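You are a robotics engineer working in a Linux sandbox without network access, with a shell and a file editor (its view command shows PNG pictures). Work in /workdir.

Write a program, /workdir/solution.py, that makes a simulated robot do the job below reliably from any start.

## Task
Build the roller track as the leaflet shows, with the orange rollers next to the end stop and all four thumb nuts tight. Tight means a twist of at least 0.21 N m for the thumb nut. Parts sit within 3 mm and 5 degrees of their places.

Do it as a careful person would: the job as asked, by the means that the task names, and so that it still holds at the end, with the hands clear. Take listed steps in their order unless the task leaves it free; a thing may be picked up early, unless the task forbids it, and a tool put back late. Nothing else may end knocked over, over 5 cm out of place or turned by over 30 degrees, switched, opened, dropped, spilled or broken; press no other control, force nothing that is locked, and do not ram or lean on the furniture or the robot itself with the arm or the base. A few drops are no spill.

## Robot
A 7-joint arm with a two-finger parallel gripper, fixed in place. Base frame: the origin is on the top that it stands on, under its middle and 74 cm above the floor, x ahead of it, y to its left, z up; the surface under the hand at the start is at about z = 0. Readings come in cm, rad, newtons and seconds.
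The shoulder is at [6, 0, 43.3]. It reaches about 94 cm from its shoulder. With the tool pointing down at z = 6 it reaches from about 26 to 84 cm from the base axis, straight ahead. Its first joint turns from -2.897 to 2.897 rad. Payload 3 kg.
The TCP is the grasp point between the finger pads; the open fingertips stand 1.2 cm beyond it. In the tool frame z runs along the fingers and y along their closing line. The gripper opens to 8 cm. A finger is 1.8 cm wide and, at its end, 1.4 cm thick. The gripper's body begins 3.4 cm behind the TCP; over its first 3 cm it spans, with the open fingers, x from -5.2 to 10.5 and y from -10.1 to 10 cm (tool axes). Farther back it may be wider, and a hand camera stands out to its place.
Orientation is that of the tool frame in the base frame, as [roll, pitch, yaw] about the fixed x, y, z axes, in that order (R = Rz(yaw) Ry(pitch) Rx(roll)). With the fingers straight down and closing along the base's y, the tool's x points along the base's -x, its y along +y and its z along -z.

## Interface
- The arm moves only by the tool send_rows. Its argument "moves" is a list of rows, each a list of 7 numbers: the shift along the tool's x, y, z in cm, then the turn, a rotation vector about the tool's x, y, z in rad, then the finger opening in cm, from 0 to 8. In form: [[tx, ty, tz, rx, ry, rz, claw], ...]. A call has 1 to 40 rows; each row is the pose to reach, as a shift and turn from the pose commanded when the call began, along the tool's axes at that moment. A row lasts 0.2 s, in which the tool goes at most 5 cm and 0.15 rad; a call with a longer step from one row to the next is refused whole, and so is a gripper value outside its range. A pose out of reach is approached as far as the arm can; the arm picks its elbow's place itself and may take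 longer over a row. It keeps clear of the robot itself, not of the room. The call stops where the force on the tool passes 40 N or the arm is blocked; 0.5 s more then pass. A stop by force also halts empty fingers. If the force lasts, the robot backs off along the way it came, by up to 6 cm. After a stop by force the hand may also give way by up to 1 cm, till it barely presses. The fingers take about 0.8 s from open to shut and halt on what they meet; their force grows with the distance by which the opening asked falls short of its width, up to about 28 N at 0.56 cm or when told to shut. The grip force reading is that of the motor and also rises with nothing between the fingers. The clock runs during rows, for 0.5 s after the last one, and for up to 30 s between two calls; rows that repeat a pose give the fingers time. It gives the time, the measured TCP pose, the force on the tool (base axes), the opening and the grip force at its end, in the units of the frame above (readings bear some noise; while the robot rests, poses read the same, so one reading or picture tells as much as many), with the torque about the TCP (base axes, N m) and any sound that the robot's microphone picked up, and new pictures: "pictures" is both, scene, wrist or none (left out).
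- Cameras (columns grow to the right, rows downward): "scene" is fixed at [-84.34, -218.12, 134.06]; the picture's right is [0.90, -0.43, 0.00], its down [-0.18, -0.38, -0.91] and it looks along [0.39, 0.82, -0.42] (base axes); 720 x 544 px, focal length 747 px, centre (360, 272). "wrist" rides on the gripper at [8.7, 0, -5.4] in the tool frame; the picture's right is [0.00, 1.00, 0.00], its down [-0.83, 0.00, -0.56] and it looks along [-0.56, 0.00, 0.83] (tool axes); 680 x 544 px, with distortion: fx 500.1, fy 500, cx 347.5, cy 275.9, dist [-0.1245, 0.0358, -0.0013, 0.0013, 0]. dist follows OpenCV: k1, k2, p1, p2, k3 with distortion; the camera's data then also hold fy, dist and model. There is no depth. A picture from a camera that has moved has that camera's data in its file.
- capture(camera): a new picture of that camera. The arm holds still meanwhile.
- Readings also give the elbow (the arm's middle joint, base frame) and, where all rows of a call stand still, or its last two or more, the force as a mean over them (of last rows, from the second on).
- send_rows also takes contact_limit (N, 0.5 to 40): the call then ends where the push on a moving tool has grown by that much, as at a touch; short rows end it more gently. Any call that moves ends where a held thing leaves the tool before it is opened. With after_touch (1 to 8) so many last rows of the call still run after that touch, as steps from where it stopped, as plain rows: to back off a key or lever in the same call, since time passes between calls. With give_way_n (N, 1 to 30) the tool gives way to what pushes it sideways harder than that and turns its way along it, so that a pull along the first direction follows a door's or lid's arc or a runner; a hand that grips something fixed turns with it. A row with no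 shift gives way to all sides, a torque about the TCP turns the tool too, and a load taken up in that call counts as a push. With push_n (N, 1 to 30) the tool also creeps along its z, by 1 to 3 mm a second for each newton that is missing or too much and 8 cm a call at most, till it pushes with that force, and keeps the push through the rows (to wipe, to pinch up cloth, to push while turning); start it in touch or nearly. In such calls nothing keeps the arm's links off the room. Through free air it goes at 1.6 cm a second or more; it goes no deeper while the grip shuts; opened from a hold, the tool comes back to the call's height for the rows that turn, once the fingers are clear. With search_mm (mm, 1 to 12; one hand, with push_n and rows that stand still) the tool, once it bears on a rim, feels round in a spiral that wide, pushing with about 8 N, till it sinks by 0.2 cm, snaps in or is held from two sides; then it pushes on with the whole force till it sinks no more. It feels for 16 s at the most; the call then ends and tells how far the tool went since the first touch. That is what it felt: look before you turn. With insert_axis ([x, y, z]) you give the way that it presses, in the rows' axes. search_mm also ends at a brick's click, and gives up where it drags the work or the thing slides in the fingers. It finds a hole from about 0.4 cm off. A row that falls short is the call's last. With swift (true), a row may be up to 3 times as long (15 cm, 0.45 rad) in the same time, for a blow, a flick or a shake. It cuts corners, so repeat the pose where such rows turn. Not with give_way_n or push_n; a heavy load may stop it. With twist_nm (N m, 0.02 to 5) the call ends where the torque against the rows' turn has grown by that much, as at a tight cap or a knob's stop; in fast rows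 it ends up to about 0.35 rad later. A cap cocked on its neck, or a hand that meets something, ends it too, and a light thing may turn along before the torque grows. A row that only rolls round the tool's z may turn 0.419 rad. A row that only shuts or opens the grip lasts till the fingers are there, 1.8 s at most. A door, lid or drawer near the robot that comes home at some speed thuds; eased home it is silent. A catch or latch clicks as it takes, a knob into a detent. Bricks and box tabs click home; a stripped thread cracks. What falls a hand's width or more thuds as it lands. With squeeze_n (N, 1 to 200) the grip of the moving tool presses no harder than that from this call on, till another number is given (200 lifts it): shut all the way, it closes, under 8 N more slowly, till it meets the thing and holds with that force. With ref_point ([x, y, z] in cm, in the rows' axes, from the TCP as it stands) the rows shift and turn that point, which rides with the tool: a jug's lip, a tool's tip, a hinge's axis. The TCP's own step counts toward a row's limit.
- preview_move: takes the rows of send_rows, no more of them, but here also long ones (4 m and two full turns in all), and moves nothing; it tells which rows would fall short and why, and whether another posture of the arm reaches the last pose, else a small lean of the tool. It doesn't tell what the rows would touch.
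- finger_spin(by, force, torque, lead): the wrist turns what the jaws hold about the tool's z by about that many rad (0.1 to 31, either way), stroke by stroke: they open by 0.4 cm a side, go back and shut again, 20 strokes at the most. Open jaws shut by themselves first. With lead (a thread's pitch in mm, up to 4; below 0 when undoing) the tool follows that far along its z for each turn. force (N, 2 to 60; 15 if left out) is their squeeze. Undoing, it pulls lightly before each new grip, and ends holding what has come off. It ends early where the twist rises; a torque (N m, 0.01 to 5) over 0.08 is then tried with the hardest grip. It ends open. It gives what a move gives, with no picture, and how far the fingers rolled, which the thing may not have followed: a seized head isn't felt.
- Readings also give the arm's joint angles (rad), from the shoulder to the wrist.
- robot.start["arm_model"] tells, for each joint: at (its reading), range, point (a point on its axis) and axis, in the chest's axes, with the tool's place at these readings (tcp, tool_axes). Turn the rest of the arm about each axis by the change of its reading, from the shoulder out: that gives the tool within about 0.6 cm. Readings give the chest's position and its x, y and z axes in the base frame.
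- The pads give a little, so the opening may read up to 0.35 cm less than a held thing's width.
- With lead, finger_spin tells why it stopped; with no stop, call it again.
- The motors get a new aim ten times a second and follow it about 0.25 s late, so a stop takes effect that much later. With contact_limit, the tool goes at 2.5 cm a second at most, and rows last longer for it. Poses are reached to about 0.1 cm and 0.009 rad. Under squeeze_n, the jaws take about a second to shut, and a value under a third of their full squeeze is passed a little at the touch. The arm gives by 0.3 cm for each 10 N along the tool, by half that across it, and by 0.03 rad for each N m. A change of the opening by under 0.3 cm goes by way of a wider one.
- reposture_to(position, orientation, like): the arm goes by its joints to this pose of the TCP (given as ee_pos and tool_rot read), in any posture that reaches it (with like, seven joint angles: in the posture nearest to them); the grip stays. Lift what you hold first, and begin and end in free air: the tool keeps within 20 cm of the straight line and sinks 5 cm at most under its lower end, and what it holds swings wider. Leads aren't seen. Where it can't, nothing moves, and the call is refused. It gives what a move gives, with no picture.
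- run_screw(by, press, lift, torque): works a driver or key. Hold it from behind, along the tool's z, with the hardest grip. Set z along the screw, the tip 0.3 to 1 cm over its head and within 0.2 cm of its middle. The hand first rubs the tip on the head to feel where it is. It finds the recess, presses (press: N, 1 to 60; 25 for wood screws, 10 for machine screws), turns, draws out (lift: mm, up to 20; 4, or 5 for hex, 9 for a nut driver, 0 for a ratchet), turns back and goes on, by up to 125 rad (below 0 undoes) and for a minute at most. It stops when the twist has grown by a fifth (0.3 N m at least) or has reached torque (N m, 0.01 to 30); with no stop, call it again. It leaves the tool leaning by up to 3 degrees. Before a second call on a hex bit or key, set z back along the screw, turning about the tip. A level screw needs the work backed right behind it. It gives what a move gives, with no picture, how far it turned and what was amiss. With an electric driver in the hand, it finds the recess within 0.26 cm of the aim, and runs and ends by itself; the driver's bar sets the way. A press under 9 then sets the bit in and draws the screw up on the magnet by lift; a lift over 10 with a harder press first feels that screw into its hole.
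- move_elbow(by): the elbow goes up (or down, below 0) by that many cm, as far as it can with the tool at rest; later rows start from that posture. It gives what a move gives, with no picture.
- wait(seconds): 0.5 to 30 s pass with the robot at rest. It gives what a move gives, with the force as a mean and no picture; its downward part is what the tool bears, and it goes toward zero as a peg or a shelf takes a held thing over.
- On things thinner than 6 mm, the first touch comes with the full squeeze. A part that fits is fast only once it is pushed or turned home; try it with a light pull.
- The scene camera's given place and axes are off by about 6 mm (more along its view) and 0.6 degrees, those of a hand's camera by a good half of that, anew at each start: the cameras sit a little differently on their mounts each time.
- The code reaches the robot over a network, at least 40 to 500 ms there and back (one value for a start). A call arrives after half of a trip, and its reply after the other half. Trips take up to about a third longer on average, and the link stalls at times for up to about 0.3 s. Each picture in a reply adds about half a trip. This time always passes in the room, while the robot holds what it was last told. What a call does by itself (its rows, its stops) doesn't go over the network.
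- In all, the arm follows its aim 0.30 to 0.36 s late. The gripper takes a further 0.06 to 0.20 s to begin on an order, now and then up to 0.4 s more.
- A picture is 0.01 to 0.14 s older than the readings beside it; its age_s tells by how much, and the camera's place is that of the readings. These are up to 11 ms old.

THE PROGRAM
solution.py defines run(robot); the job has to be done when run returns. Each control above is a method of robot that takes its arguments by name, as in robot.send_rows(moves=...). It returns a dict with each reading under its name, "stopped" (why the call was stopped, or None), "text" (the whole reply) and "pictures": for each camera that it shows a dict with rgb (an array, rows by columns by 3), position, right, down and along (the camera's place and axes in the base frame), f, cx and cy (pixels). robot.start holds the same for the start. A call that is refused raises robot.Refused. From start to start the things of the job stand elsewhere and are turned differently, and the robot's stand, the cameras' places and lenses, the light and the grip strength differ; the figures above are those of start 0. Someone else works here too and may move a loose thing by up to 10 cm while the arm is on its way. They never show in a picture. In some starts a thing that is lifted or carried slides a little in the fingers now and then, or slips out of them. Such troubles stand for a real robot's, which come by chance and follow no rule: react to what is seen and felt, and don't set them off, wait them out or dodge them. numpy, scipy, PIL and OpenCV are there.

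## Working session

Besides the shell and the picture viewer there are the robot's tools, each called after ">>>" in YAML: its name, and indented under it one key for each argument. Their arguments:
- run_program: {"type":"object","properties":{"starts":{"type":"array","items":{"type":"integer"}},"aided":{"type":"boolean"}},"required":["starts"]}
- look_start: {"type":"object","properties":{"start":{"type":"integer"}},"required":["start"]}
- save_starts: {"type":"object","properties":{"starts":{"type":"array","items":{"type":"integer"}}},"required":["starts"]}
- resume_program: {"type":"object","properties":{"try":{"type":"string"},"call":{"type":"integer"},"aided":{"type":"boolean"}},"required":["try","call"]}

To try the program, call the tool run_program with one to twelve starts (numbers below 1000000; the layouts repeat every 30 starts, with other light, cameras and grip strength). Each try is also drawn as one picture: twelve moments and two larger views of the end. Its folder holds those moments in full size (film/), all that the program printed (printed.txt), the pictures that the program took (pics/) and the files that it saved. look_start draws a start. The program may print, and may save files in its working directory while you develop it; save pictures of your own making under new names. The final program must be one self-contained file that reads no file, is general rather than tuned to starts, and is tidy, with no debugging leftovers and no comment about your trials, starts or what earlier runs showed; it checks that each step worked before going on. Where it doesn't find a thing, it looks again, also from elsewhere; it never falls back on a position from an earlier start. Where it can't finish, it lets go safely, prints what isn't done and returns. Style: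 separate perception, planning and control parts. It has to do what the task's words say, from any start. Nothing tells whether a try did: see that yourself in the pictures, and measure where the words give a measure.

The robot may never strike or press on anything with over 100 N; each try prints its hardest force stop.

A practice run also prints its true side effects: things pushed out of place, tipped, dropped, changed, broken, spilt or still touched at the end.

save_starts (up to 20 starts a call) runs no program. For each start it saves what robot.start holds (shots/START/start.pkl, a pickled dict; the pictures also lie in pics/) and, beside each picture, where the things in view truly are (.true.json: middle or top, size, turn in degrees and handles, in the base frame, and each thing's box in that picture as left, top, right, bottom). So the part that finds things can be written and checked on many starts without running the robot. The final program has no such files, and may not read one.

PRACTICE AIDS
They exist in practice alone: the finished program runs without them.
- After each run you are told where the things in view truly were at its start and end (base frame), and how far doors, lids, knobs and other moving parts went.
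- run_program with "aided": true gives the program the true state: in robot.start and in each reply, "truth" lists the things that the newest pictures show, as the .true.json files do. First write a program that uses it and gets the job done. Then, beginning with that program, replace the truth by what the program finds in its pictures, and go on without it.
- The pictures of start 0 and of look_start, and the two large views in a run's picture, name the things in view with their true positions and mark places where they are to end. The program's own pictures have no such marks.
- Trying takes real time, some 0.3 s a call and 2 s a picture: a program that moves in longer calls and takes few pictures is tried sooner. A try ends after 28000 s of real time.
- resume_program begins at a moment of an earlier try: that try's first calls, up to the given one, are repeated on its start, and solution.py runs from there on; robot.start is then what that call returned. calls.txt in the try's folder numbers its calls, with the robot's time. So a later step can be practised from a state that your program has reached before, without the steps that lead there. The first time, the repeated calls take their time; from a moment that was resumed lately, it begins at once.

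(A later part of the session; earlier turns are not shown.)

```bash
cd /workdir; cat src/00_head.py src/60_job.py
```

```text
"""Builds the roller track shown on the leaflet.

Order of work: seven steel rollers, two orange rollers, the end stop, the two
guide bars, the four thumb nuts.

Lengths are in cm, angles in rad, poses are 4 x 4 matrices. Once the blue frame
is found, all poses are given in track coordinates: the origin is on the table
under the frame's middle, x runs across the track away from the robot, y along
the track and z up.
"""
import copy
import itertools
from contextlib import suppress
from dataclasses import dataclass, field

import cv2
import numpy as np
from scipy import ndimage
from scipy.spatial.transform import Rotation


class Trouble(Exception):
    """A step did not work out."""


# =============================================================================
# Geometry
# =============================================================================

def turn(x=0.0, y=0.0, z=0.0):
    """The pose that turns by this rotation vector."""
    pose = np.eye(4)
    pose[:3, :3] = cv2.Rodrigues(np.array([x, y, z], float))[0]
    return pose


def shift(x=0.0, y=0.0, z=0.0):
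    pose = np.eye(4)
    pose[:3, 3] = x, y, z
    return pose


def nudge(step):
    """The pose of six numbers: a shift, then a rotation vector."""
    return shift(*step[:3]) @ turn(*step[3:])


def inverse(pose):
    result = np.eye(4)
    result[:3, :3] = pose[:3, :3].T
    result[:3, 3] = -pose[:3, :3].T @ pose[:3, 3]
    return result


def apply(pose, points):
    return np.asarray(points, float) @ pose[:3, :3].T + pose[:3, 3]


def step_between(first, second):
    """Shift and rotation vector from one pose to another, in the first one's axes."""
    relative = inverse(first) @ second
    return np.r_[relative[:3, 3], Rotation.from_matrix(relative[:3, :3]).as_rotvec()]


def is_small(step, length, angle):
    return np.linalg.norm(step[:3]) < length and np.linalg.norm(step[3:]) < angle


def distance(first, second):
    return float(np.linalg.norm(first[:3, 3] - second[:3, 3]))


def heading(pose):
    """Direction of a pose's x axis, seen from above."""
    return float(np.arctan2(pose[1, 0], pose[0, 0]))


def level(x, y, z, yaw=0.0):
    return shift(x, y, z) @ turn(z=yaw)


def pointing_down(x, y, z, yaw):
    """Tool pose with the fingers down and the camera on the side given by yaw."""
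    return level(x, y, z, yaw) @ turn(x=np.pi)


def raised(pose, height):
    return shift(z=height) @ pose


def straight_path(first, second, stride=1.5, swing=0.08):
    """Poses along the straight way between two poses, the last one included."""
    step = step_between(first, second)
    count = int(np.ceil(max(np.linalg.norm(step[:3]) / stride, np.linalg.norm(step[3:]) / swing, 1)))
    return [first @ nudge(step * k / count) for k in range(1, count + 1)]


def along(start, corners, stride=1.0):
    """Poses along the straight lines from a pose through some corners."""
    return [pose for first, second in zip([start, *corners], corners) for pose in straight_path(first, second, stride)]


def box(centre, size, rounding=0.0):
    """A box as (pose, half sizes of its core, radius of its rounding)."""
    return shift(*centre), np.array(size, float) / 2 - rounding, rounding


def span(xs, ys, zs, rounding=0.0):
    """A box given by its extent along each axis."""
    extents = np.array([xs, ys, zs], float)
    return box(extents.mean(1), np.abs(extents[:, 1] - extents[:, 0]), rounding)


def placed(pose, boxes):
    return [(pose @ own, half, rounding) for own, half, rounding in boxes]


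def corners(solid):
    pose, half, rounding = solid
    return apply(pose, np.array(list(itertools.product((-1, 1), repeat=3))) * (half + rounding))


def stacked(solids):
    return tuple(np.array(column) for column in zip(*solids))


def extents(poses, halves, roundings):
    """Half sizes of upright boxes round the given ones."""
    return np.einsum("...ab,...b->...a", np.abs(poses[..., :3, :3]), halves) + roundings[..., None]


def separation(first, second):
    """A lower bound on the distances between pairs of boxes; below zero where they overlap."""
    (first_poses, first_halves, first_roundings), (second_poses, second_halves, second_roundings) = first, second
    turns = first_poses[:, :3, :3].transpose(0, 2, 1) @ second_poses[:, :3, :3]
    centres = np.einsum("nba,nb->na", first_poses[:, :3, :3], second_poses[:, :3, 3] - first_poses[:, :3, 3])
    there = centres
    for _ in range(4):
        here = np.clip(there, -first_halves, first_halves)
        local = np.clip(np.einsum("nba,nb->na", turns, here - centres), -second_halves, second_halves)
        there = centres + np.einsum("nab,nb->na", turns, local)
    own, other = np.broadcast_to(np.eye(3), turns.shape), turns.transpose(0, 2, 1)
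    axes = np.concatenate([own, other, np.cross(own[:, :, None], other[:, None]).reshape(-1, 9, 3),
                           (there - here)[:, None]], 1)
    lengths = np.linalg.norm(axes, axis=2)
    gaps = (np.abs(np.einsum("nka,na->nk", axes, centres)) - np.einsum("nka,na->nk", np.abs(axes), first_halves)
            - np.einsum("nka,na->nk", np.abs(axes @ turns), second_halves))
    return np.where(lengths > 1e-6, gaps / (lengths + 1e-12), -np.inf).max(1) - first_roundings - second_roundings


class Space:
    """A set of obstacles."""
    HORIZON = 3.0

    def __init__(self, solids):
        self.boxes = stacked(solids)
        self.extents = extents(*self.boxes)

    def room(self, poses, solids):
        """For each pose, the clearance of solids that ride on it."""
        own, halves, roundings = stacked(solids)
        moved = np.array(poses)[:, None] @ own
        apart = (np.abs(moved[:, :, None, :3, 3] - self.boxes[0][:, :3, 3])
                 - extents(moved, halves, roundings)[:, :, None] - self.extents)
        pose, solid, obstacle = np.nonzero(apart.max(-1) < self.HORIZON)
        result = np.full(len(moved), self.HORIZON)
        np.minimum.at(result, pose, separation((moved[pose, solid], halves[solid], roundings[solid]),
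                                               [column[obstacle] for column in self.boxes]))
        return result


# =============================================================================
# Control: handling the parts
# =============================================================================

TIGHT_TWIST = 0.28  # N m; above the 0.21 that is asked for by more than the readings' noise
TIGHTENING_STEP = 0.09
TURNING_HEIGHT = RAIL_TOP + BAR.height + FINGERTIP + 0.35


class Lost(Trouble):
    """A part has to be looked for afresh."""

    def __init__(self, thing, reason="the {} is not where it was"):
        super().__init__(reason.format(thing.kind.name))
        self.thing = thing


class Hands:
    """Takes, sets down, drags and turns single parts."""

    def __init__(self, arm, scout, bench):
        self.arm, self.scout, self.bench = arm, scout, bench
        self.held, self.origin = np.eye(4), None

    @property
    def part(self):
        """The pose of the held part."""
        return self.arm.pose @ self.held

    def _correction(self, thing):
        """How a part lies now against how it was thought to, by a look from close by."""
        kind, before = thing.kind, thing.pose
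        if not self.scout.look_again(thing):
            raise Lost(thing)
        if thing.kind is not kind or not is_small(step_between(before, thing.pose), 0.7, 0.06):
            raise Trouble(f"the {thing.kind.name} has moved")
        return thing.pose @ inverse(before)

    def _look_at_held(self, seat):
        """Corrects the held part's pose; only a part that is to be built in must be seen."""
        found = self.scout.look_at_held(self.arm.load, self.held)
        if found is None and seat.built_in:
            raise Trouble(f"the {seat.kind.name} has slid too far in the fingers")
        self.held = self.held if found is None else found

    def take(self, transfer):
        arm, thing = self.arm, transfer.thing
        arm.travel(transfer.approach, transfer.grip.opening)
        correction = self._correction(thing)
        grip = correction @ transfer.grip.pose
        above = grip @ shift(z=-min(FINGERTIP + thing.kind.height / 2 + 0.4, 5.5))
        if not arm.creep(straight_path(arm.aim, above, 0.5), 8.0):
            arm.settle(above)
            arm.creep(straight_path(arm.aim, grip, 0.35), 8.0)
        if distance(arm.pose, grip) > 0.4:
            raise OutOfReach(transfer.grip.pose)
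        if not arm.grip(thing.kind):
            arm.open_to(transfer.grip.opening)
            raise Lost(thing)
        self.held = in_hand(arm.pose, thing.pose)
        self.origin = Seat("place it came from", thing.kind, self.part, transfer.lift[0][2, 3] - grip[2, 3], False)
        self.bench.loose.remove(thing)
        for corner in transfer.lift:
            arm.move(correction @ corner)
        self._look_at_held(transfer.seat)

    def carry(self, seat):
        """Brings the held part to just above a seat, and returns the pose that it is to have there; or None."""
        for goal in itertools.islice(self.scout.planner().goals(seat, self.held, margin=-0.15), 6):
            if self.scout.travel(lambda planner: planner.carry(seat, goal, self.held, planner.joints, planner.pose)):
                return goal
        return None

    def _lower(self, poses):
        """Takes the held part slowly through some poses until it bears, and tells whether it is about down."""
        tools = [pose @ inverse(self.held) for pose in poses]
        self.arm.settle(tools[0])
        self.arm.creep(tools[1:], 6.0)
        return self.part[2, 3] < poses[-1][2, 3] + 0.55

    def _ease_in(self, seat, goal):
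        """Eases a part that has caught to and fro under a light push, and lowers it further if it then sinks."""
        arm = self.arm
        arm.rub([shift(*(0.18 * side * goal[:3, axis])) @ arm.aim for axis in (1, 0) for side in (-1, 1, 0)], 3.5, 0.08)
        if self.part[2, 3] < goal[2, 3] + seat.entry - 0.5:
            bottom = level(*self.part[:2, 3], goal[2, 3] - 0.3, heading(goal))
            arm.creep(straight_path(arm.aim, bottom @ inverse(self.held), 0.13), 6.0)

    def insert(self, seat, goal):
        """Lowers the held part onto its seat; where it catches, it is lifted and tried afresh."""
        arm = self.arm
        for trial in trial_goals(seat, goal):
            self._look_at_held(seat)
            if not self.scout.planner().has_room(seat, goal @ inverse(self.held), margin=-0.3):
                raise Trouble(f"the {seat.kind.name} has slid too far in the fingers")
            is_down = self._lower(way_in(seat, trial, arm.aim))
            if not is_down and seat.built_in and seat.kind is not STOP:
                self._ease_in(seat, goal)
            self._look_at_held(seat)
            if seat.holds(self.part, 2.5 if seat.kind is STOP else 1.0):
                return
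            tilt = abs(self.part[2, 0] - goal[2, 0])
            arm.move(raised(arm.aim, goal[2, 3] + seat.entry + 0.9 - self.part[2, 3] + 8 * tilt))
        raise Trouble(f"the {seat.kind.name} does not go onto its seat")

    def bring(self, transfer):
        """Takes a part and sets it on a seat, where it is still held."""
        seat = transfer.seat
        self.take(transfer)
        goal = self.carry(seat)
        if goal is None:
            raise OutOfReach(transfer.grip.pose)
        if seat.kind is NUT and seat.built_in:
            self.start_nut(seat, goal)
        else:
            self.insert(seat, goal)
        self.origin = None
        return Thing(seat.kind, goal)

    def let_go(self):
        arm = self.arm
        arm.open_to(release_opening(arm.load) if arm.load else max(arm.opening, min(arm.gap + 0.5, 8.0)))
        arm.retreat(min(6.0, 20.0 - arm.aim[2, 3]))

    def _put_back(self):
        self.arm.move(raised(self.arm.aim, 2.0))
        goal = self.carry(self.origin)
        if goal is not None:
            self.insert(self.origin, goal)
            self.origin = None

    def free(self):
        """Puts a carried part back where it came from or, failing that, down where it is; then draws back."""
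        arm = self.arm
        with suppress(Trouble):
            if arm.load and self.origin:
                self._put_back()
        with suppress(Trouble):
            if arm.load and self.origin:
                arm.creep(straight_path(arm.aim, raised(arm.aim, FINGERTIP - arm.aim[2, 3]), 0.3), 4.0)
        self.let_go()

    def start_nut(self, seat, goal):
        """Sets the held nut on its stud and turns it, until a light pull shows that the thread has taken."""
        arm, on_stud = self.arm, goal[2, 3] + seat.entry - 0.22
        for _ in range(4):
            self._look_at_held(seat)
            self._lower(straight_path(raised(goal, seat.entry + 0.5), raised(goal, 0.1), 0.08))
            if self.part[2, 3] > on_stud:
                arm.feel_for_hole()
            if self.part[2, 3] < on_stud:
                axis = shift(*self.part[:3, 3])
                arm.through([axis @ turn(z=-angle) @ inverse(axis) @ arm.aim
                             for angle in np.linspace(0, FIRST_TURN, 19)[1:]], push_n=3.0)
                if arm.creep(straight_path(arm.aim, raised(arm.aim, 0.6), 0.06), 7.0):
                    return
            arm.move(raised(goal, seat.entry + 1.0) @ inverse(self.held))
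        raise Trouble("the thumb nut does not go onto its stud")

    def _regrip_nut(self, seat, nut):
        """Turns the open hand back as far as it can go and grips the nut; returns how far it can then turn."""
        arm = self.arm
        arm.open_to(release_opening(NUT))
        arm.move(pointing_down(*seat.pose[:2, 3], TURNING_HEIGHT, heading(arm.aim)))
        back = self.scout.planner().stroke(nut, -LONGEST_STROKE)
        if back:
            arm.roll(back)
        arm.settle(pointing_down(*seat.pose[:2, 3], TURNING_HEIGHT, heading(arm.aim)))
        if not arm.grip(NUT, 28.0):
            raise Trouble("the thumb nut is not on its stud")
        stroke = self.scout.planner().stroke(nut, LONGEST_STROKE)
        if stroke < 0.5:
            raise Trouble("the hand has no room to turn the thumb nut")
        return stroke

    def tighten_nut(self, seat, nut):
        """Runs a nut down in long strokes and, once it is snug, in small steps until the twist is enough."""
        arm, turned, snug = self.arm, 0.0, False
        if not arm.load:
            poses = [pointing_down(*nut.place[:2], TURNING_HEIGHT, yaw) for yaw in np.pi * np.array([1.0, 0.5, 1.5, 0.0])]
            if not any(self.scout.go(raised(pose, 3.0), release_opening(NUT), [pose]) for pose in poses):
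                raise Trouble("the hand cannot get at the thumb nut")
        while turned < 2.5 * 2 * np.pi * seat.entry / THREAD_PITCH:
            stroke = self._regrip_nut(seat, nut)
            turned += stroke
            if not snug:
                snug = arm.roll(stroke, 0.25, THREAD_PITCH, twist_nm=0.2) or arm.twist > 0.12
                continue
            twists = [0.0]
            for _ in range(min(20, int(stroke / TIGHTENING_STEP))):
                arm.roll(TIGHTENING_STEP)
                twists.append(arm.twist)
                if min(twists[-2:]) > TIGHT_TWIST or twists[-1] > TIGHT_TWIST + 0.07:
                    return
            snug = max(twists[-8:]) > 0.12
        raise Trouble("the thumb nut does not get tight")

    def drag(self, drag):
        """Draws a part over the table, and returns the place where it should be then."""
        arm, thing = self.arm, drag.thing
        arm.travel(drag.approach, 0.0)
        correction = self._correction(thing)
        touch, step = correction @ drag.touch, drag.end[:3, 3] - drag.touch[:3, 3]
        try:
            arm.settle(touch @ shift(z=-0.7))
        except OutOfReach as trouble:
            raise OutOfReach(drag.touch) from trouble
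        if not (arm.creep(straight_path(arm.aim, touch @ shift(z=0.6), 0.12), 5.0) and arm.press(7.0)):
            raise Lost(thing)
        if arm.creep(straight_path(arm.aim, shift(*step) @ arm.aim, 0.3), 20.0):
            self.bench.out_of_reach.append(drag.touch)
        self.bench.loose.remove(thing)
        arm.retreat(4.0)
        return thing.place + step

    def push_leaflet(self):
        """Slides the leaflet back a little, where it leaves no room for the hand over the far rail."""
        for limit in (15.0, 20.0, 25.0):
            push = self.scout.planner().leaflet_push()
            if push is None:
                break
            if not self.scout.go(push[0], 8.0, push[1:]):
                raise OutOfReach(push[0])
            stopped = self.arm.creep(straight_path(*push, 0.25), limit)
            self.arm.move(push[0])
            self.scout.find_leaflet()
            if not stopped:
                break
        self.bench.leaflet_pushed = True


# =============================================================================
# The job
# =============================================================================

TRIES = 12  # for each seat


class Job:
    def __init__(self, robot):
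        self.bench = Bench(Calibration())
        self.arm = Arm(robot, self.bench.calibration)
        self.scout = Scout(self.arm, self.bench)
        self.hands = Hands(self.arm, self.scout, self.bench)

    def build(self):
        """Fills the seats in their order, and looks over the work before it is covered and at the end."""
        self.scout.survey()
        tries = dict.fromkeys(self.bench.seats, TRIES)
        for kinds in ((*ROLLERS, STOP), PARTS):
            while seats := [seat for seat in self.bench.open_seats() if seat.kind in kinds]:
                seat = seats[0]
                if not self.bench.of_kind(seat.kind):
                    self.scout.search()
                if not self.bench.of_kind(seat.kind):
                    raise Trouble(f"no {seat.kind.name} is to be seen")
                if not tries[seat]:
                    raise Trouble(f"the {seat.name} could not be fitted")
                tries[seat] -= 1
                self._try(seat)
                if seats[-1] in self.bench.built:
                    self._reopen(self.scout.inspect())

    def _try(self, seat):
        """Takes one step towards filling a seat, and sets things right after trouble."""
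        try:
            self._advance(seat)
        except Trouble as trouble:
            print(f"Trouble with the {seat.name}: {trouble}.")
            if isinstance(trouble, OutOfReach):
                self.bench.out_of_reach.append(trouble.pose)
            if isinstance(trouble, Lost):
                self.bench.loose.remove(trouble.thing)
                self.bench.mistaken.append(trouble.thing)
            self.hands.free()
            self.scout.search(trouble.thing.place if isinstance(trouble, Lost) else self.hands.part[:3, 3])
            if isinstance(trouble, Slipped):
                self._reopen(self.scout.inspect())

    def _reopen(self, seats):
        """Takes parts that do not sit right for loose ones again, and looks how they lie."""
        for seat in seats:
            print(f"The {seat.name} does not sit right.")
            del self.bench.built[seat]
        for seat in seats:
            self.scout.search(seat.pose[:3, 3])

    def _advance(self, seat):
        """Does the next thing that a seat needs: fits a part, or first brings one to where it can be taken."""
        bench, hands, planner = self.bench, self.hands, self.scout.planner()
        things = bench.of_kind(seat.kind)
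        if seat.kind is BAR and not bench.leaflet_pushed:
            return hands.push_leaflet()
        for thing in filter(seat.has_caught, things):
            return self._finish(seat, thing)
        buried = [nut for nut in bench.of_kind(NUT) if seat.kind in ROLLERS and in_frame(nut.place)]
        step = planner.rescue(buried) or planner.next_step(things, seat)
        if step is None and bench.out_of_reach:
            return bench.out_of_reach.clear()
        if step is None:
            raise Lost(min(things, key=lambda thing: thing.support), "the hand cannot get at the {}")
        if isinstance(step, Drag):
            return self.scout.search(hands.drag(step))
        thing = hands.bring(step)
        if step.seat is seat:
            bench.add(thing)
            return self._finish(seat, thing)
        hands.let_go()
        return self.scout.search(thing.place)

    def _finish(self, seat, thing):
        """Tightens a part on its seat if it is a nut, lets go of it and checks how it sits."""
        if seat.kind is NUT:
            self.hands.tighten_nut(seat, thing)
        self.hands.let_go()
        self.bench.loose.remove(thing)
        self.bench.built[seat] = thing
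        self.bench.out_of_reach.clear()
        if not self.scout.confirms(seat, [self.arm.look()]):
            self._reopen([seat])


def run(robot):
    job = Job(robot)
    try:
        job.build()
    except Trouble as trouble:
        undone = ", ".join(seat.name for seat in job.bench.open_seats()) or "the whole track"
        print(f"Stopped, as {trouble}. Not done: {undone}.")
    else:
        print("The roller track is built.")
```

```bash
cd /workdir; cat src/40_plan.py
```

```text
# =============================================================================
# Planning: views, grips and pushes
# =============================================================================

CAMERA_PITCH = 0.598
LEAFLET_BACK, LEAFLET_TRAVEL = 13.7, 4.3
FIRST_TURN, LONGEST_STROKE = 2.5, 5.1
LEANS = (0, -0.25, 0.25, -0.5, 0.5, 0.6, 0.7, 0.8)  # of the hand; above 0 the camera rises


def aimed(turned, target, range_, mount):
    """The tool pose, turned like this, that has a target in the middle of the picture."""
    camera = turned @ mount
    return shift(*(target - range_ * camera[:3, 2] - camera[:3, 3])) @ turned


def viewpoints(target, range_, mount, base, yaws=(np.pi, 0.0, np.pi / 2, -np.pi / 2)):
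    """Tool poses that put a target in the middle of the picture, the steepest views first."""
    outward = np.subtract(target, base[:3, 3]) * [1, 1, 0]
    axis = np.cross(outward / np.linalg.norm(outward), UP)
    for slant, yaw in itertools.product((0.0, 0.25, 0.5, -0.25), yaws):
        yield aimed(turn(*(slant * axis)) @ pointing_down(0, 0, 0, yaw) @ turn(y=CAMERA_PITCH), target, range_, mount)


@dataclass
class Grip:
    """The tool's pose on a part, the opening on the way there, and how little it is liked."""
    pose: np.ndarray
    opening: float
    cost: float


def grip_on(thing, offset, height, yaw, pitch=0.0, roll=0.0):
    return thing.pose @ pointing_down(offset, 0, height, yaw) @ turn(y=pitch) @ turn(x=roll)


def roller_grips(roller):
    """Beside a close neighbour the opening is narrow, and the hand higher, aside or aslant."""
    return [Grip(grip_on(roller, 0, 0, yaw, roll=roll) @ shift(0, aside, -height), opening,
                 3 * abs(roll) + height + 6 * max(height - 0.7, 0) + 0.1 * (opening < 4))
            for yaw in (np.pi, 0) for roll in np.arange(-5, 6) * 0.11 for height in (0.1, 0.35, 0.7, 1.0, 1.3, 1.7)
            for opening, aside in ((4.6, 0), (3.1, 0), (3.1, -0.1), (3.1, 0.1))]


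def stop_grips(stop):
    return [Grip(grip_on(stop, 1.5 * np.cos(yaw), height, yaw), 2.6, height) for yaw in (np.pi, 0) for height in (1.1, 2.0)]


def bar_grips(bar):
    """The grip is off the middle, with the nearer hole in the camera's sight; the cost is the risk of sagging."""
    return [Grip(grip_on(bar, offset * np.cos(yaw), height, yaw, roll=roll), opening,
                 0.1 * offset * (0.6 * height + 5 * abs(roll)) + 0.2 * (4.2 - opening))
            for offset in (10, 11.5, 13) for height in (0.7, 1.0, 1.25) for yaw in (np.pi, 0)
            for roll in (0, -0.07, 0.07, -0.13, 0.13) for opening in (4.2, 3.0)]


def nut_grips(nut):
    """The pads take the nut between them, with the fingertips just above its lower face."""
    grips = []
    for yaw, pitch, height in itertools.product(np.radians(np.arange(0, 360, 15)), LEANS, (-0.5, -0.1)):
        tips = 0.5 * np.cos(pitch) + 0.9 * abs(np.sin(pitch))
        pose = grip_on(nut, 0, height + tips, yaw, pitch) @ shift(z=0.5 - FINGERTIP)
        grips += [Grip(pose, opening, 3 * abs(pitch) + height + 0.2 * (5 - opening)) for opening in (5.0, 3.5)]
    return grips


def fallen_nut_grips(nut):
    """The more the hand leans, the further it can turn the nut over."""
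    grips = []
    for yaw, pitch in itertools.product(np.arange(8) * np.pi / 4 if nut.kind is NUT_ON_HEAD else (0, np.pi), (-0.5, 0.8, 0)):
        tips = 0.5 * np.cos(pitch) + 0.9 * abs(np.sin(pitch))
        pose = grip_on(nut, 0.25 * (nut.kind is NUT_ON_EDGE), max(tips - nut.kind.height / 2 + 0.25, -0.1), yaw, pitch)
        grips += [Grip(pose @ shift(z=0.5 - FINGERTIP), opening, 0.2 * (5 - opening) + (not pitch)) for opening in (5.0, 3.5)]
    return grips


def flat_stop_grips(stop):
    """The fingertips go down on both sides of the plate, as far as they can and as near to its middle."""
    return [Grip(grip_on(stop, offset, height, yaw, pitch) @ shift(0.9 * np.sign(pitch), 0, -FINGERTIP),
                 8.0, 0.2 * abs(offset) + abs(pitch) + height)
            for offset in np.linspace(-7, 7, 9) for height in (-1.0, -0.5, -0.15) for yaw in (np.pi, 0)
            for pitch in (0, -0.25, 0.25)]


def upended_stop_grips(stop):
    """The hand comes in aslant over a long edge."""
    return [Grip(grip_on(stop, -2.2 * np.cos(yaw), height, yaw, pitch), 2.6, 0.1 * height + abs(pitch - 1.1))
            for yaw in (np.pi, 0) for pitch in (0.8, 1.0, 1.2, 1.4) for height in (3.0, 5.0, 6.9)]


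GRIPS = {STEEL_ROLLER: roller_grips, ORANGE_ROLLER: roller_grips, STOP: stop_grips, BAR: bar_grips, NUT: nut_grips,
         NUT_ASLANT: fallen_nut_grips, NUT_ON_EDGE: fallen_nut_grips, NUT_ON_HEAD: fallen_nut_grips,
         FLAT_STOP: flat_stop_grips, UPENDED_STOP: upended_stop_grips}


def release_opening(kind):
    return min(kind.width + (0.45 if kind in ROLLERS else 0.9), 8.0)


def trial_goals(seat, goal):
    """Where to aim a part in turn while it catches; the stop is tried further and further to its two sides."""
    if seat.kind.upright is STOP:
        thin = goal[:3, seat.kind.solids[0][0][:3, 1].argmax()]
        return [shift(*(offset * thin)) @ goal for offset in (0, 0, 0.12, -0.12, 0.25, -0.25, 0.4, -0.4)]
    return [shift(*offset) @ goal for offset in ((0, 0), (0, 0), (0.13, 0), (-0.13, 0), (0, 0.12), (0, -0.12))]


def way_in(seat, goal, tool):
    """The poses of a part from just above its seat to a little below it."""
    top, bottom = raised(goal, seat.entry + 0.5), raised(goal, -0.3)
    poses = [top, *straight_path(top, bottom, 0.13)]
    if seat.kind is STOP and seat.built_in:
        # One corner goes in first, well clear of the slot's end; that end then guides the other corner in.
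        corner = shift(-STOP_SIZE[0] / 2, 0, -STOP.height / 2)
        top, *corners = [goal @ corner @ shift(inward, 0, seat.entry - depth) @ turn(y=-tilt) @ inverse(corner)
                         for inward, depth, tilt in ((0.45, -0.7, 0.12), (0.45, 0.9, 0.12), (0.0, 0.9, 0.12),
                                                     (-0.08, 0.9, 0.06), (-0.11, 1.0, 0.0), (0.0, 1.5, 0.0))]
        poses = [top, *along(top, [*corners, bottom], 0.13)]
    if seat.kind is BAR and seat.built_in:
        # The bar sways about the stud next to the hand, so that its other hole finds its stud too.
        stud = min((goal @ shift(side * STUD_ALONG) for side in (-1, 1)), key=lambda pose: distance(pose, tool))
        poses[4:20] = [stud @ turn(z=0.008 * np.sin(k * np.pi / 4)) @ inverse(stud) @ pose
                       for k, pose in enumerate(poses[4:20], 1)]
    return poses


@dataclass
class Transfer:
    """How a part gets from where it lies to a seat."""
    thing: Thing
    grip: Grip
    approach: Route
    lift: list
    seat: Seat


@dataclass
class Drag:
    """How a part is drawn over the table by the tips of the shut fingers."""
    thing: Thing
    approach: Route
    touch: np.ndarray
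    end: np.ndarray


class Planner:
    """Plans from the arm's present posture, on the bench as it is known."""

    def __init__(self, kinematics, bench, joints, pose):
        self.kinematics, self.bench, self.joints, self.pose = kinematics, bench, joints, pose

    def router(self, solids, without=None):
        return Router(self.kinematics, Space(self.bench.obstacles(without)), solids, self.bench.out_of_reach)

    def route(self, goal, solids, then=()):
        return self.router(solids).route(self.joints, self.pose, goal, then)

    def grips(self, thing, margin=TIGHT, standing_for=None):
        """The grips on a part that touch nothing else, the best first."""
        space, result = Space(self.bench.obstacles(standing_for or thing)), []
        grips = GRIPS[thing.kind](thing)
        for opening in {grip.opening for grip in grips}:
            chosen = [grip for grip in grips if grip.opening == opening]
            poses = [grip.pose for grip in chosen]
            fits = Space(thing.solids).room(poses, PALM) > TIGHT
            rooms = np.minimum(space.room(poses, PALM), space.room([raised(pose, 0.3) for pose in poses], fingers(opening)))
            fits &= space.room(poses, fingers(opening)) > TIGHT
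            for grip, room in zip(itertools.compress(chosen, fits), rooms[fits]):
                if room > margin:
                    grip.cost += max(0.0, 0.6 - room) + 0.03 * np.linalg.norm(step_between(self.pose, grip.pose)[3:])
                    result.append(grip)
        return sorted(result, key=lambda grip: grip.cost)

    def has_room(self, seat, tool, without=None, margin=-0.15):
        """Whether the hand can go down to this pose, and open, with a part for a seat."""
        if seat.built_in and tool[2, 2] > (-0.99 if seat.kind is NUT else -0.95):
            return False
        poses = [raised(tool, rise) for rise in (0.1, 1, 2, 3, 4)]
        return Space(self.bench.obstacles(without)).room(poses, hand(release_opening(seat.kind))).min() > margin

    def goals(self, seat, held, without=None, margin=0.25):
        """The poses of a held part on its seat that leave room for the hand and that the arm reaches."""
        poses = [seat.pose @ turn(z=2 * np.pi * k / seat.kind.symmetry) for k in range(seat.kind.symmetry)]
        for pose in sorted(poses, key=lambda pose: np.linalg.norm(step_between(self.pose, pose @ inverse(held))[3:])):
            tool = pose @ inverse(held)
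            if self.has_room(seat, tool, without, margin) and self.kinematics.postures(tool, self.joints):
                yield pose

    def carry(self, seat, goal, held, joints, start, without=None):
        """The route of a held part to just above its seat."""
        tool = goal @ inverse(held)
        above = raised(tool, seat.entry + 0.9)
        then = [tool, tool @ turn(z=FIRST_TURN)] if seat.kind is NUT and seat.built_in else [tool]
        solids = hand(seat.kind.width) + placed(held, seat.kind.solids)
        return self.router(solids, without).route(joints, start, above, then)

    def transfer(self, things, seats):
        """The best way to bring one of the parts to one of the seats, or None."""
        options = sorted(((thing, grip) for thing in things for grip in self.grips(thing)), key=lambda pair: pair[1].cost)
        effort = 0
        for thing, grip in options:
            held = in_hand(grip.pose, thing.pose)
            targets = list(itertools.islice(((seat, goal) for seat in seats for goal in self.goals(seat, held, thing)), 6))
            if not targets or not self.kinematics.postures(grip.pose, self.joints):
                continue
            lift = self._lift(thing, grip, held)
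            for approach, joints in self._approaches(grip.pose, hand(grip.opening), lift, thing) if lift else []:
                for seat, goal in targets:
                    if self.carry(seat, goal, held, joints, lift[-1], thing):
                        return Transfer(thing, grip, approach, lift, seat)
                    effort += 4
            effort += bool(lift)
            if effort > 100:
                break
        return None

    def _lift(self, thing, grip, held):
        """Corners that take a part up and, where something is above it, out from under that."""
        router = self.router(hand(thing.kind.width) + placed(held, thing.kind.solids), thing)
        free = raised(grip.pose, 3.2 if thing.kind.upright is STOP else 1.2)
        outward = self.kinematics.base[:3, 0]
        for aside in [NOTHING, -4 * grip.pose[:3, 2], *(amount * outward for amount in (2, 4, 7))]:
            corners = [shift(*aside) @ free, shift(*(aside + 7 * UP)) @ free]
            if router.can_leave(free, corners):
                return [free, corners[0], raised(corners[0], 2.0)]
        return None

    def _approaches(self, touch, solids, then, thing):
        """Routes to a pose to look from before the hand goes down, each with the posture at the end of then."""
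        router = self.router(solids)
        for rise in (8.0, 5.5, 3.0):
            hover = touch @ shift(z=-rise)
            if self.router(solids, thing).clear(hover, [touch], TIGHT):
                for route in router.routes(self.joints, self.pose, hover, [touch, *then]):
                    yield route, router.follow(route.joints, hover, [touch, *then])

    def _can_be_taken(self, thing, standing_for, seats):
        """Whether a part that lay like this would have a comfortable grip."""
        for grip in self.grips(thing, 0.35, standing_for)[:12]:
            held = in_hand(grip.pose, thing.pose)
            if (any(True for seat in seats for _ in self.goals(seat, held, standing_for))
                    and all(self.kinematics.postures(grip.pose @ shift(z=-rise), self.joints) for rise in (0, 5.5))):
                return True
        return False

    def _parking(self, nut):
        """Free places on the table, past the ends of the bars, where a nut is easy to take."""
        poses = [level(x, side * y, 0.0) for x in (-14, -17, -20) for side in (-1, 1) for y in range(26, 50, 3)]
        rooms = Space(self.bench.obstacles(nut)).room(poses, [box((0, 0, 4), (2, 2, 0))])
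        others = Space(self.bench.parts(nut) + self.bench.fixtures).room(poses, [box((0, 0, 0.8), (5, 5, 1), 0.5)])
        reaches = np.linalg.norm([pose[:2, 3] - apply(self.kinematics.base, self.kinematics.points[0])[:2] for pose in poses], axis=1)
        free = itertools.compress(poses, (rooms > 2.9) & (others > 1.5) & (reaches > 36) & (reaches < 68))
        return [Seat("parking place", nut.kind, raised(pose, LOOKS[nut.kind].usual_height), 0.3, built_in=False)
                for pose in sorted(free, key=lambda pose: distance(pose, nut.pose))[:4]]

    def _free_cradles(self, roller):
        """Empty cradles in which a roller has room for the fingers on both sides."""
        rooms = Space(self.bench.parts()).room(self.bench.cradles or [roller.pose], roller.kind.solids)
        return [Seat("empty cradle", roller.kind, pose, 1.5, built_in=False)
                for pose in itertools.compress(self.bench.cradles, rooms > 1.7)]

    def righting(self, thing):
        """Places on which a fallen part stands a quarter turn nearer to upright: on the table, or in its holder."""
        if thing.kind.upright is NUT:
            height, angle = {NUT_ON_HEAD: (1.45, 1.3), NUT_ON_EDGE: (0.95, 1.3), NUT_ASLANT: (0.8, 0.7)}[thing.kind]
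            poses = [level(*seat.pose[:2, 3], height, yaw) @ turn(y=-angle)
                     for seat in self._parking(thing)[::3] for yaw in np.arange(8) * np.pi / 4]
            return [Seat("parking place", thing.kind, pose, 0.3, built_in=False) for pose in poses]
        holder = self.bench.holder
        if holder is None:
            return []
        if thing.kind is FLAT_STOP:
            holder = raised(holder, (UPENDED_STOP.height - STOP.height) / 2) @ turn(z=np.pi / 2)
        return [Seat("stop's holder", thing.kind, holder @ turn(z=yaw) @ turn(y=-np.pi / 2), 2.5, built_in=False)
                for yaw in (0, np.pi)]

    def next_step(self, things, seat):
        """The transfer of one of the parts to a seat or, failing that, a step that leads to one; or None."""
        upright = [thing for thing in things if thing.kind is seat.kind]
        steps = [(self.transfer, [thing for thing in upright if in_frame(thing.place) or is_askew(thing)], [seat]),
                 (self.transfer, upright, [seat]), (self.rescue, upright, [seat])]
        for thing in (thing for thing in things if thing.kind.fallen_from):
            steps += [(plan, [thing], self.righting(thing)) for plan in (self.transfer, self.rescue)]
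        return next(filter(None, (plan(things, seats) for plan, things, seats in steps)), None)

    def rescue(self, things, seats=()):
        """A way to get at one of the parts in an awkward place: a nut is parked, a roller's neighbour is moved,
        or else the part is dragged."""
        for roller, other in itertools.product(things, self.bench.loose):
            if roller.kind in ROLLERS and other.kind in ROLLERS and 0 < distance(roller.pose, other.pose) < 4:
                transfer = self.transfer([other], self._free_cradles(other))
                if transfer:
                    return transfer
        for nut in (thing for thing in things if thing.kind.upright is NUT):
            parking = self._parking(nut)
            transfer = self.transfer([nut], parking)
            if transfer:
                return transfer
            seats = [*seats, *parking[:1]]
        return self._drag([thing for thing in things if thing.kind.upright is NUT or thing.kind in (BAR, FLAT_STOP)], seats)

    def _drag(self, things, seats):
        """The shortest drag after which one of the parts can be taken, or None."""
        steps = [np.array([x, y, 0.0]) for x in (0, -1, 1, -2, 2, -3, 3, -4.5, 4.5, -6, 6, 8) for y in range(-18, 19, 3) if x or y]
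        for step, thing in itertools.product(sorted(steps, key=np.linalg.norm), things):
            moved = Thing(thing.kind, level(*(thing.place + step)[:2], LOOKS[thing.kind].usual_height, heading(thing.pose)))
            way = [thing.pose, *straight_path(thing.pose, shift(*step) @ thing.pose), moved.pose]
            rooms = Space(self.bench.obstacles(thing)).room([raised(pose, 0.35) for pose in way], thing.kind.solids)
            if rooms.min() >= min(rooms[0] - 0.1, 0.3) and self._can_be_taken(moved, thing, seats):
                drag = self._press(thing, step)
                if drag:
                    return drag
        return None

    def _press(self, thing, step):
        """Where and how the fingertips can press on a part for the whole of a drag."""
        offsets = [offset for offset in (0, -4, 4, -7, 7, -11, 11, -14, 14, -18, 18) if abs(offset) < thing.kind.outline[:, 0].max()]
        options = []
        for offset, yaw, pitch in itertools.product(offsets, np.arange(12) * np.pi / 6, LEANS):
            edge_of_tips = shift(0.9 * np.sign(pitch), 0, -FINGERTIP)
            touch = grip_on(thing, offset, thing.kind.height / 2, yaw, pitch) @ edge_of_tips
            options.append((0.05 * abs(offset) + 2 * abs(pitch), touch))
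        poses = np.array([touch for _, touch in options])
        space = Space(self.bench.obstacles(thing))
        rooms = np.min([space.room(shift(*(share * step)) @ poses, hand(0.0)) for share in np.linspace(0, 1, 6)], 0)
        rooms = np.minimum(rooms, Space(thing.solids).room(poses, PALM))
        for _, touch in sorted(itertools.compress(options, rooms > 0.25), key=lambda option: option[0])[:30]:
            end = shift(*step) @ touch
            for approach, _ in self._approaches(touch, hand(0.0), [end, end @ shift(z=-4)], thing):
                return Drag(thing, approach, touch, end)
        return None

    def leaflet_push(self):
        """Tool poses before and after a push with both fingertips that leaves room for the hand on the far rail."""
        leaflet = self.bench.leaflet
        skew = abs(np.sin(heading(leaflet.pose)))
        leeway = self.bench.leaflet_home[0] + LEAFLET_TRAVEL - leaflet.place[0]
        if leaflet.place[0] - STUD_ALONG * skew > LEAFLET_BACK - 0.4 or leeway < 0.5:
            return None
        height = 7.2
        touch = (level(leaflet.place[0] + height * LEAFLET_RUN / LEAFLET_HEIGHT, leaflet.place[1], height)
                 @ pointing_down(0, 0, 0, np.pi) @ turn(y=-0.35) @ shift(0.9, 0, -FINGERTIP))
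        travel = np.clip(LEAFLET_BACK + 0.3 - leaflet.place[0], 0.5, leeway)
        return shift(x=-1.5) @ touch, shift(x=travel) @ touch

    def stroke(self, nut, most):
        """How far the tool can roll about a nut, up to the given angle in its direction."""
        router, joints, angle = self.router(hand(release_opening(NUT)), nut), self.joints, 0.0
        while abs(angle) < abs(most):
            here, angle = self.pose @ turn(z=angle), angle + np.copysign(0.3, most)
            there = self.pose @ turn(z=angle)
            joints = router.follow(joints, here, [there]) if router.clear(here, [there], TIGHT) else None
            if joints is None or self.kinematics.slack(joints) < min(0.15, self.kinematics.slack(self.joints) - 0.03):
                return angle - np.copysign(0.3, most)
        return angle
```

```bash
cd /workdir; ls runs/028_start273; grep -n -i "trouble\|Stopped\|DROP\|sit right" runs/028_start273/trace.txt | cut -c1-200 | head -40; echo ----; grep -n -i "trouble\|Stopped\|DROP\|sit right" runs/028_start243/trace.txt | cut -c1-200 | head -40; cat dev/replay.py
```

```text
calls.txt
film
film.png
log.pkl
pics
printed.txt
solution.py
trace.txt
45:[ 162 c82]   DROP
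47:[ 165 c83] PRINT Trouble with the steel roller in notch 2: the steel roller slipped out of the fingers.
99:[ 356 c195]   DROP
101:[ 358 c196] PRINT Trouble with the steel roller in notch 5: the steel roller slipped out of the fingers.
142:[ 486 c278]   DROP
144:[ 489 c279] PRINT Trouble with the steel roller in notch 7: the steel roller slipped out of the fingers.
169:[ 588 c331]   DROP
171:[ 592 c332] PRINT Trouble with the orange roller in notch 8: the orange roller slipped out of the fingers.
211:[ 733 c410]   DROP
213:[ 736 c411] PRINT Trouble with the end stop in its slot: the end stop slipped out of the fingers.
270:[ 942 c535]   DROP
272:[ 946 c536] PRINT Trouble with the guide bar on the near rail: the guide bar slipped out of the fingers.
359:[1382 c767] PRINT Trouble with the thumb nut on the left near stud: the arm does not reach a pose.
369:[1402 c780] PRINT Trouble with the thumb nut on the left near stud: the thumb nut is not where it was.
384:[1558 c851]   STOP send_rows stopped in row 4: the arm was blocked (hand on something outside); the commanded pose is now the measured one
386:[1560 c852]   STOP send_rows stopped in row 2: the arm was blocked (hand on something outside); the commanded pose is now the measured one
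388:[1561 c853]   STOP send_rows stopped in row 2: the arm was blocked; the commanded pose is now the measured one
390:[1562 c854]   STOP send_rows stopped in row 3: the arm was blocked (hand on something outside); the commanded pose is now the measured one
392:[1563 c855]   STOP send_rows stopped in row 2: the arm was blocked; the commanded pose is now the measured one
394:[1564 c856]   STOP send_rows stopped in row 3: the arm was blocked (hand on something outside); the commanded pose is now the measured one
401:[1599 c864]   !! take Trouble the thumb nut has moved
402:[1599 c864] PRINT Trouble with the thumb nut on the left near stud: the thumb nut has moved.
407:[1622 c869]   !! drag Trouble the thumb nut has moved
408:[1622 c869] PRINT Trouble with the thumb nut on the left near stud: the thumb nut has moved.
413:[1629 c874]   !! take Trouble the thumb nut has moved
414:[1629 c874] PRINT Trouble with the thumb nut on the left near stud: the thumb nut has moved.
419:[1654 c879]   !! drag Trouble the thumb nut has moved
420:[1654 c879] PRINT Trouble with the thumb nut on the left near stud: the thumb nut has moved.
425:[1660 c884]   !! take Trouble the thumb nut has moved
426:[1660 c884] PRINT Trouble with the thumb nut on the left near stud: the thumb nut has moved.
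478:[1933 c1021] PRINT Trouble with the thumb nut on the right near stud: the hand cannot get at the thumb nut.
485:[1968 c1028] PRINT Trouble with the thumb nut on the right near stud: the hand cannot get at the thumb nut.
492:[2068 c1049] PRINT Trouble with the thumb nut on the right near stud: the hand cannot get at the thumb nut.
498:[2108 c1058] PRINT Trouble with the thumb nut on the right near stud: the hand cannot get at the thumb nut.
504:[2115 c1065] PRINT Trouble with the thumb nut on the right near stud: the hand cannot get at the thumb nut.
510:[2133 c1071] PRINT Trouble with the thumb nut on the right near stud: the hand cannot get at the thumb nut.
516:[2179 c1079] PRINT Trouble with the thumb nut on the right near stud: the hand cannot get at the thumb nut.
523:[2186 c1086] PRINT Trouble with the thumb nut on the right near stud: the hand cannot get at the thumb nut.
530:[2257 c1096] PRINT Trouble with the thumb nut on the right near stud: the hand cannot get at the thumb nut.
536:[2296 c1105] PRINT Trouble with the thumb nut on the right near stud: the hand cannot get at the thumb nut.
----
68:[ 244 c120]   DROP
70:[ 248 c121] PRINT Trouble with the steel roller in notch 4: the steel roller slipped out of the fingers.
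82:[ 297 c151]   DROP
84:[ 300 c152] PRINT Trouble with the steel roller in notch 4: the steel roller slipped out of the fingers.
148:[ 532 c272]   DROP
150:[ 534 c273] PRINT Trouble with the orange roller in notch 8: the orange roller slipped out of the fingers.
188:[ 664 c347]   DROP
190:[ 667 c348] PRINT Trouble with the end stop in its slot: the end stop slipped out of the fingers.
376:[1571 c790]   !! take Trouble the thumb nut has moved
377:[1571 c790] PRINT Trouble with the thumb nut on the right near stud: the thumb nut has moved.
409:[1698 c856]   DROP
411:[1702 c857] PRINT Trouble with the thumb nut on the right near stud: the thumb nut slipped out of the fingers.
419:[1736 c872] PRINT Trouble with the thumb nut on the right near stud: the hand cannot get at the thumb nut.
425:[1744 c878] PRINT Trouble with the thumb nut on the right near stud: the hand cannot get at the thumb nut.
431:[1781 c884] PRINT Trouble with the thumb nut on the right near stud: the hand cannot get at the thumb nut.
442:[1896 c912] PRINT Trouble with the thumb nut on the right near stud: the hand cannot get at the thumb nut.
448:[1941 c925] PRINT Trouble with the thumb nut on the right near stud: the hand cannot get at the thumb nut.
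454:[1988 c938] PRINT Trouble with the thumb nut on the right near stud: the hand cannot get at the thumb nut.
464:[2043 c955] PRINT Trouble with the thumb nut on the right near stud: the thumb nut is not where it was.
473:[2062 c967] PRINT Trouble with the thumb nut on the right near stud: the hand cannot get at the thumb nut.
477:[2107 c975] PRINT Stopped, as the thumb nut on the right near stud could not be fitted. Not done: thumb nut on the right near stud.
import sys; sys.path.insert(0,'/workdir/dev')
from data import *
KINDS={k.name:k for k in (STEEL_ROLLER,ORANGE_ROLLER,STOP,BAR,NUT,LEAFLET)}
KINDS.update({'slant nut':NUT_ASLANT,'edge nut':NUT_ON_EDGE,'head nut':NUT_ON_HEAD,'flat stop':FLAT_STOP,'upended stop':UPENDED_STOP})
def thing(s): return None if s is None else Thing(KINDS[s[0]],s[1],s[2])
class Run:
    def __init__(s,name):
        s.dir=glob.glob('/workdir/runs/*'+name)[-1] if not name.startswith('/') else name
        s.dir=sorted(glob.glob('/workdir/runs/*'+name))[-1] if not name.startswith('/') else name
        D=pickle.load(open(s.dir+'/log.pkl','rb')); s.log=D['log']; s.start=D['start']
        s.pics={l['n']:l for l in s.log if l['tag']=='pic'}; s.snaps=[l for l in s.log if 'cal' in l]
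        s.files=sorted(f for f in glob.glob(s.dir+'/pics/*wrist.png') if not os.path.basename(f).startswith('000')); s.files.sort(key=lambda f:int(os.path.basename(f).split('_')[0]))
        s.cal=Calibration(*s.snaps[-1]['cal']); s.base=s.cal.base@shift(*s.cal.tool_offset)
    def view(s,n):
        l=s.pics[n]; pic=dict(l['meta']); pic['rgb']=cv2.imread(s.files[n-1])[:,:,::-1]
        return View(pic,l['reading'],l['gap'],s.cal)
    def snap(s,n): return [x for x in s.snaps if x['pics']<n][-1]
    def bench(s,sn):
        b=Bench(s.cal,True,sn['ends'],thing(sn['leaflet']),fixtures=list(sn['fixtures']),loose=[thing(t) for t in sn['loose']]); b.seats=seats_in_order(-1); b.holder=sn.get('holder',next((t[1] for t in sn.get('delivered',[]) if t[0]=='end stop'),None)); b.cradles=sn.get('cradles') or [t[1] for x in s.snaps if x['tag']=='survey' for t in x['loose'] if 'roller' in t[0]]; b.leaflet_home=sn.get('home')
        b.built={x:thing(sn['built'][x.name]) for x in b.seats if x.name in sn['built']}; return b
    def planner(s,sn):
        K=Kinematics(s.start); K.base=s.base; return Planner(K,s.bench(sn),sn['joints'],sn['aim'])
    def truth(s,n,key=''):
        return [(t['name'],apply(s.base,t['centre']).round(2),t['yaw']) for t in s.pics[n]['truth'] or [] if key in t['name']]
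    def calls(s,a,b):
        for l in s.log:
            if l['tag']=='call' and a<=l['call']<=b:
                o=l['o']; print(l['call'],l['name'],{k:(np.round(v[0],2).tolist(),v[1]) if k=='moves' else v for k,v in l['kw'].items() if k not in('like','position','orientation')},apply(s.base,o['ee_pos']).round(2),'F',o['force'],'T',o['torque'],'gap',o['finger_gap'],o['stopped'])
    def show(s,n,things=None,**k):
        v=s.view(n); sn=s.snap(n)
        if things is None:
            things=[thing(sn['thing'])] if sn['tag']=='again' and sn['pics']==n-1 else [Thing(KINDS[sn['kind']],v.tool@sn['before'])] if sn['tag']=='held' and sn['pics']==n-1 else []
        return draw(v,things,**k)
```

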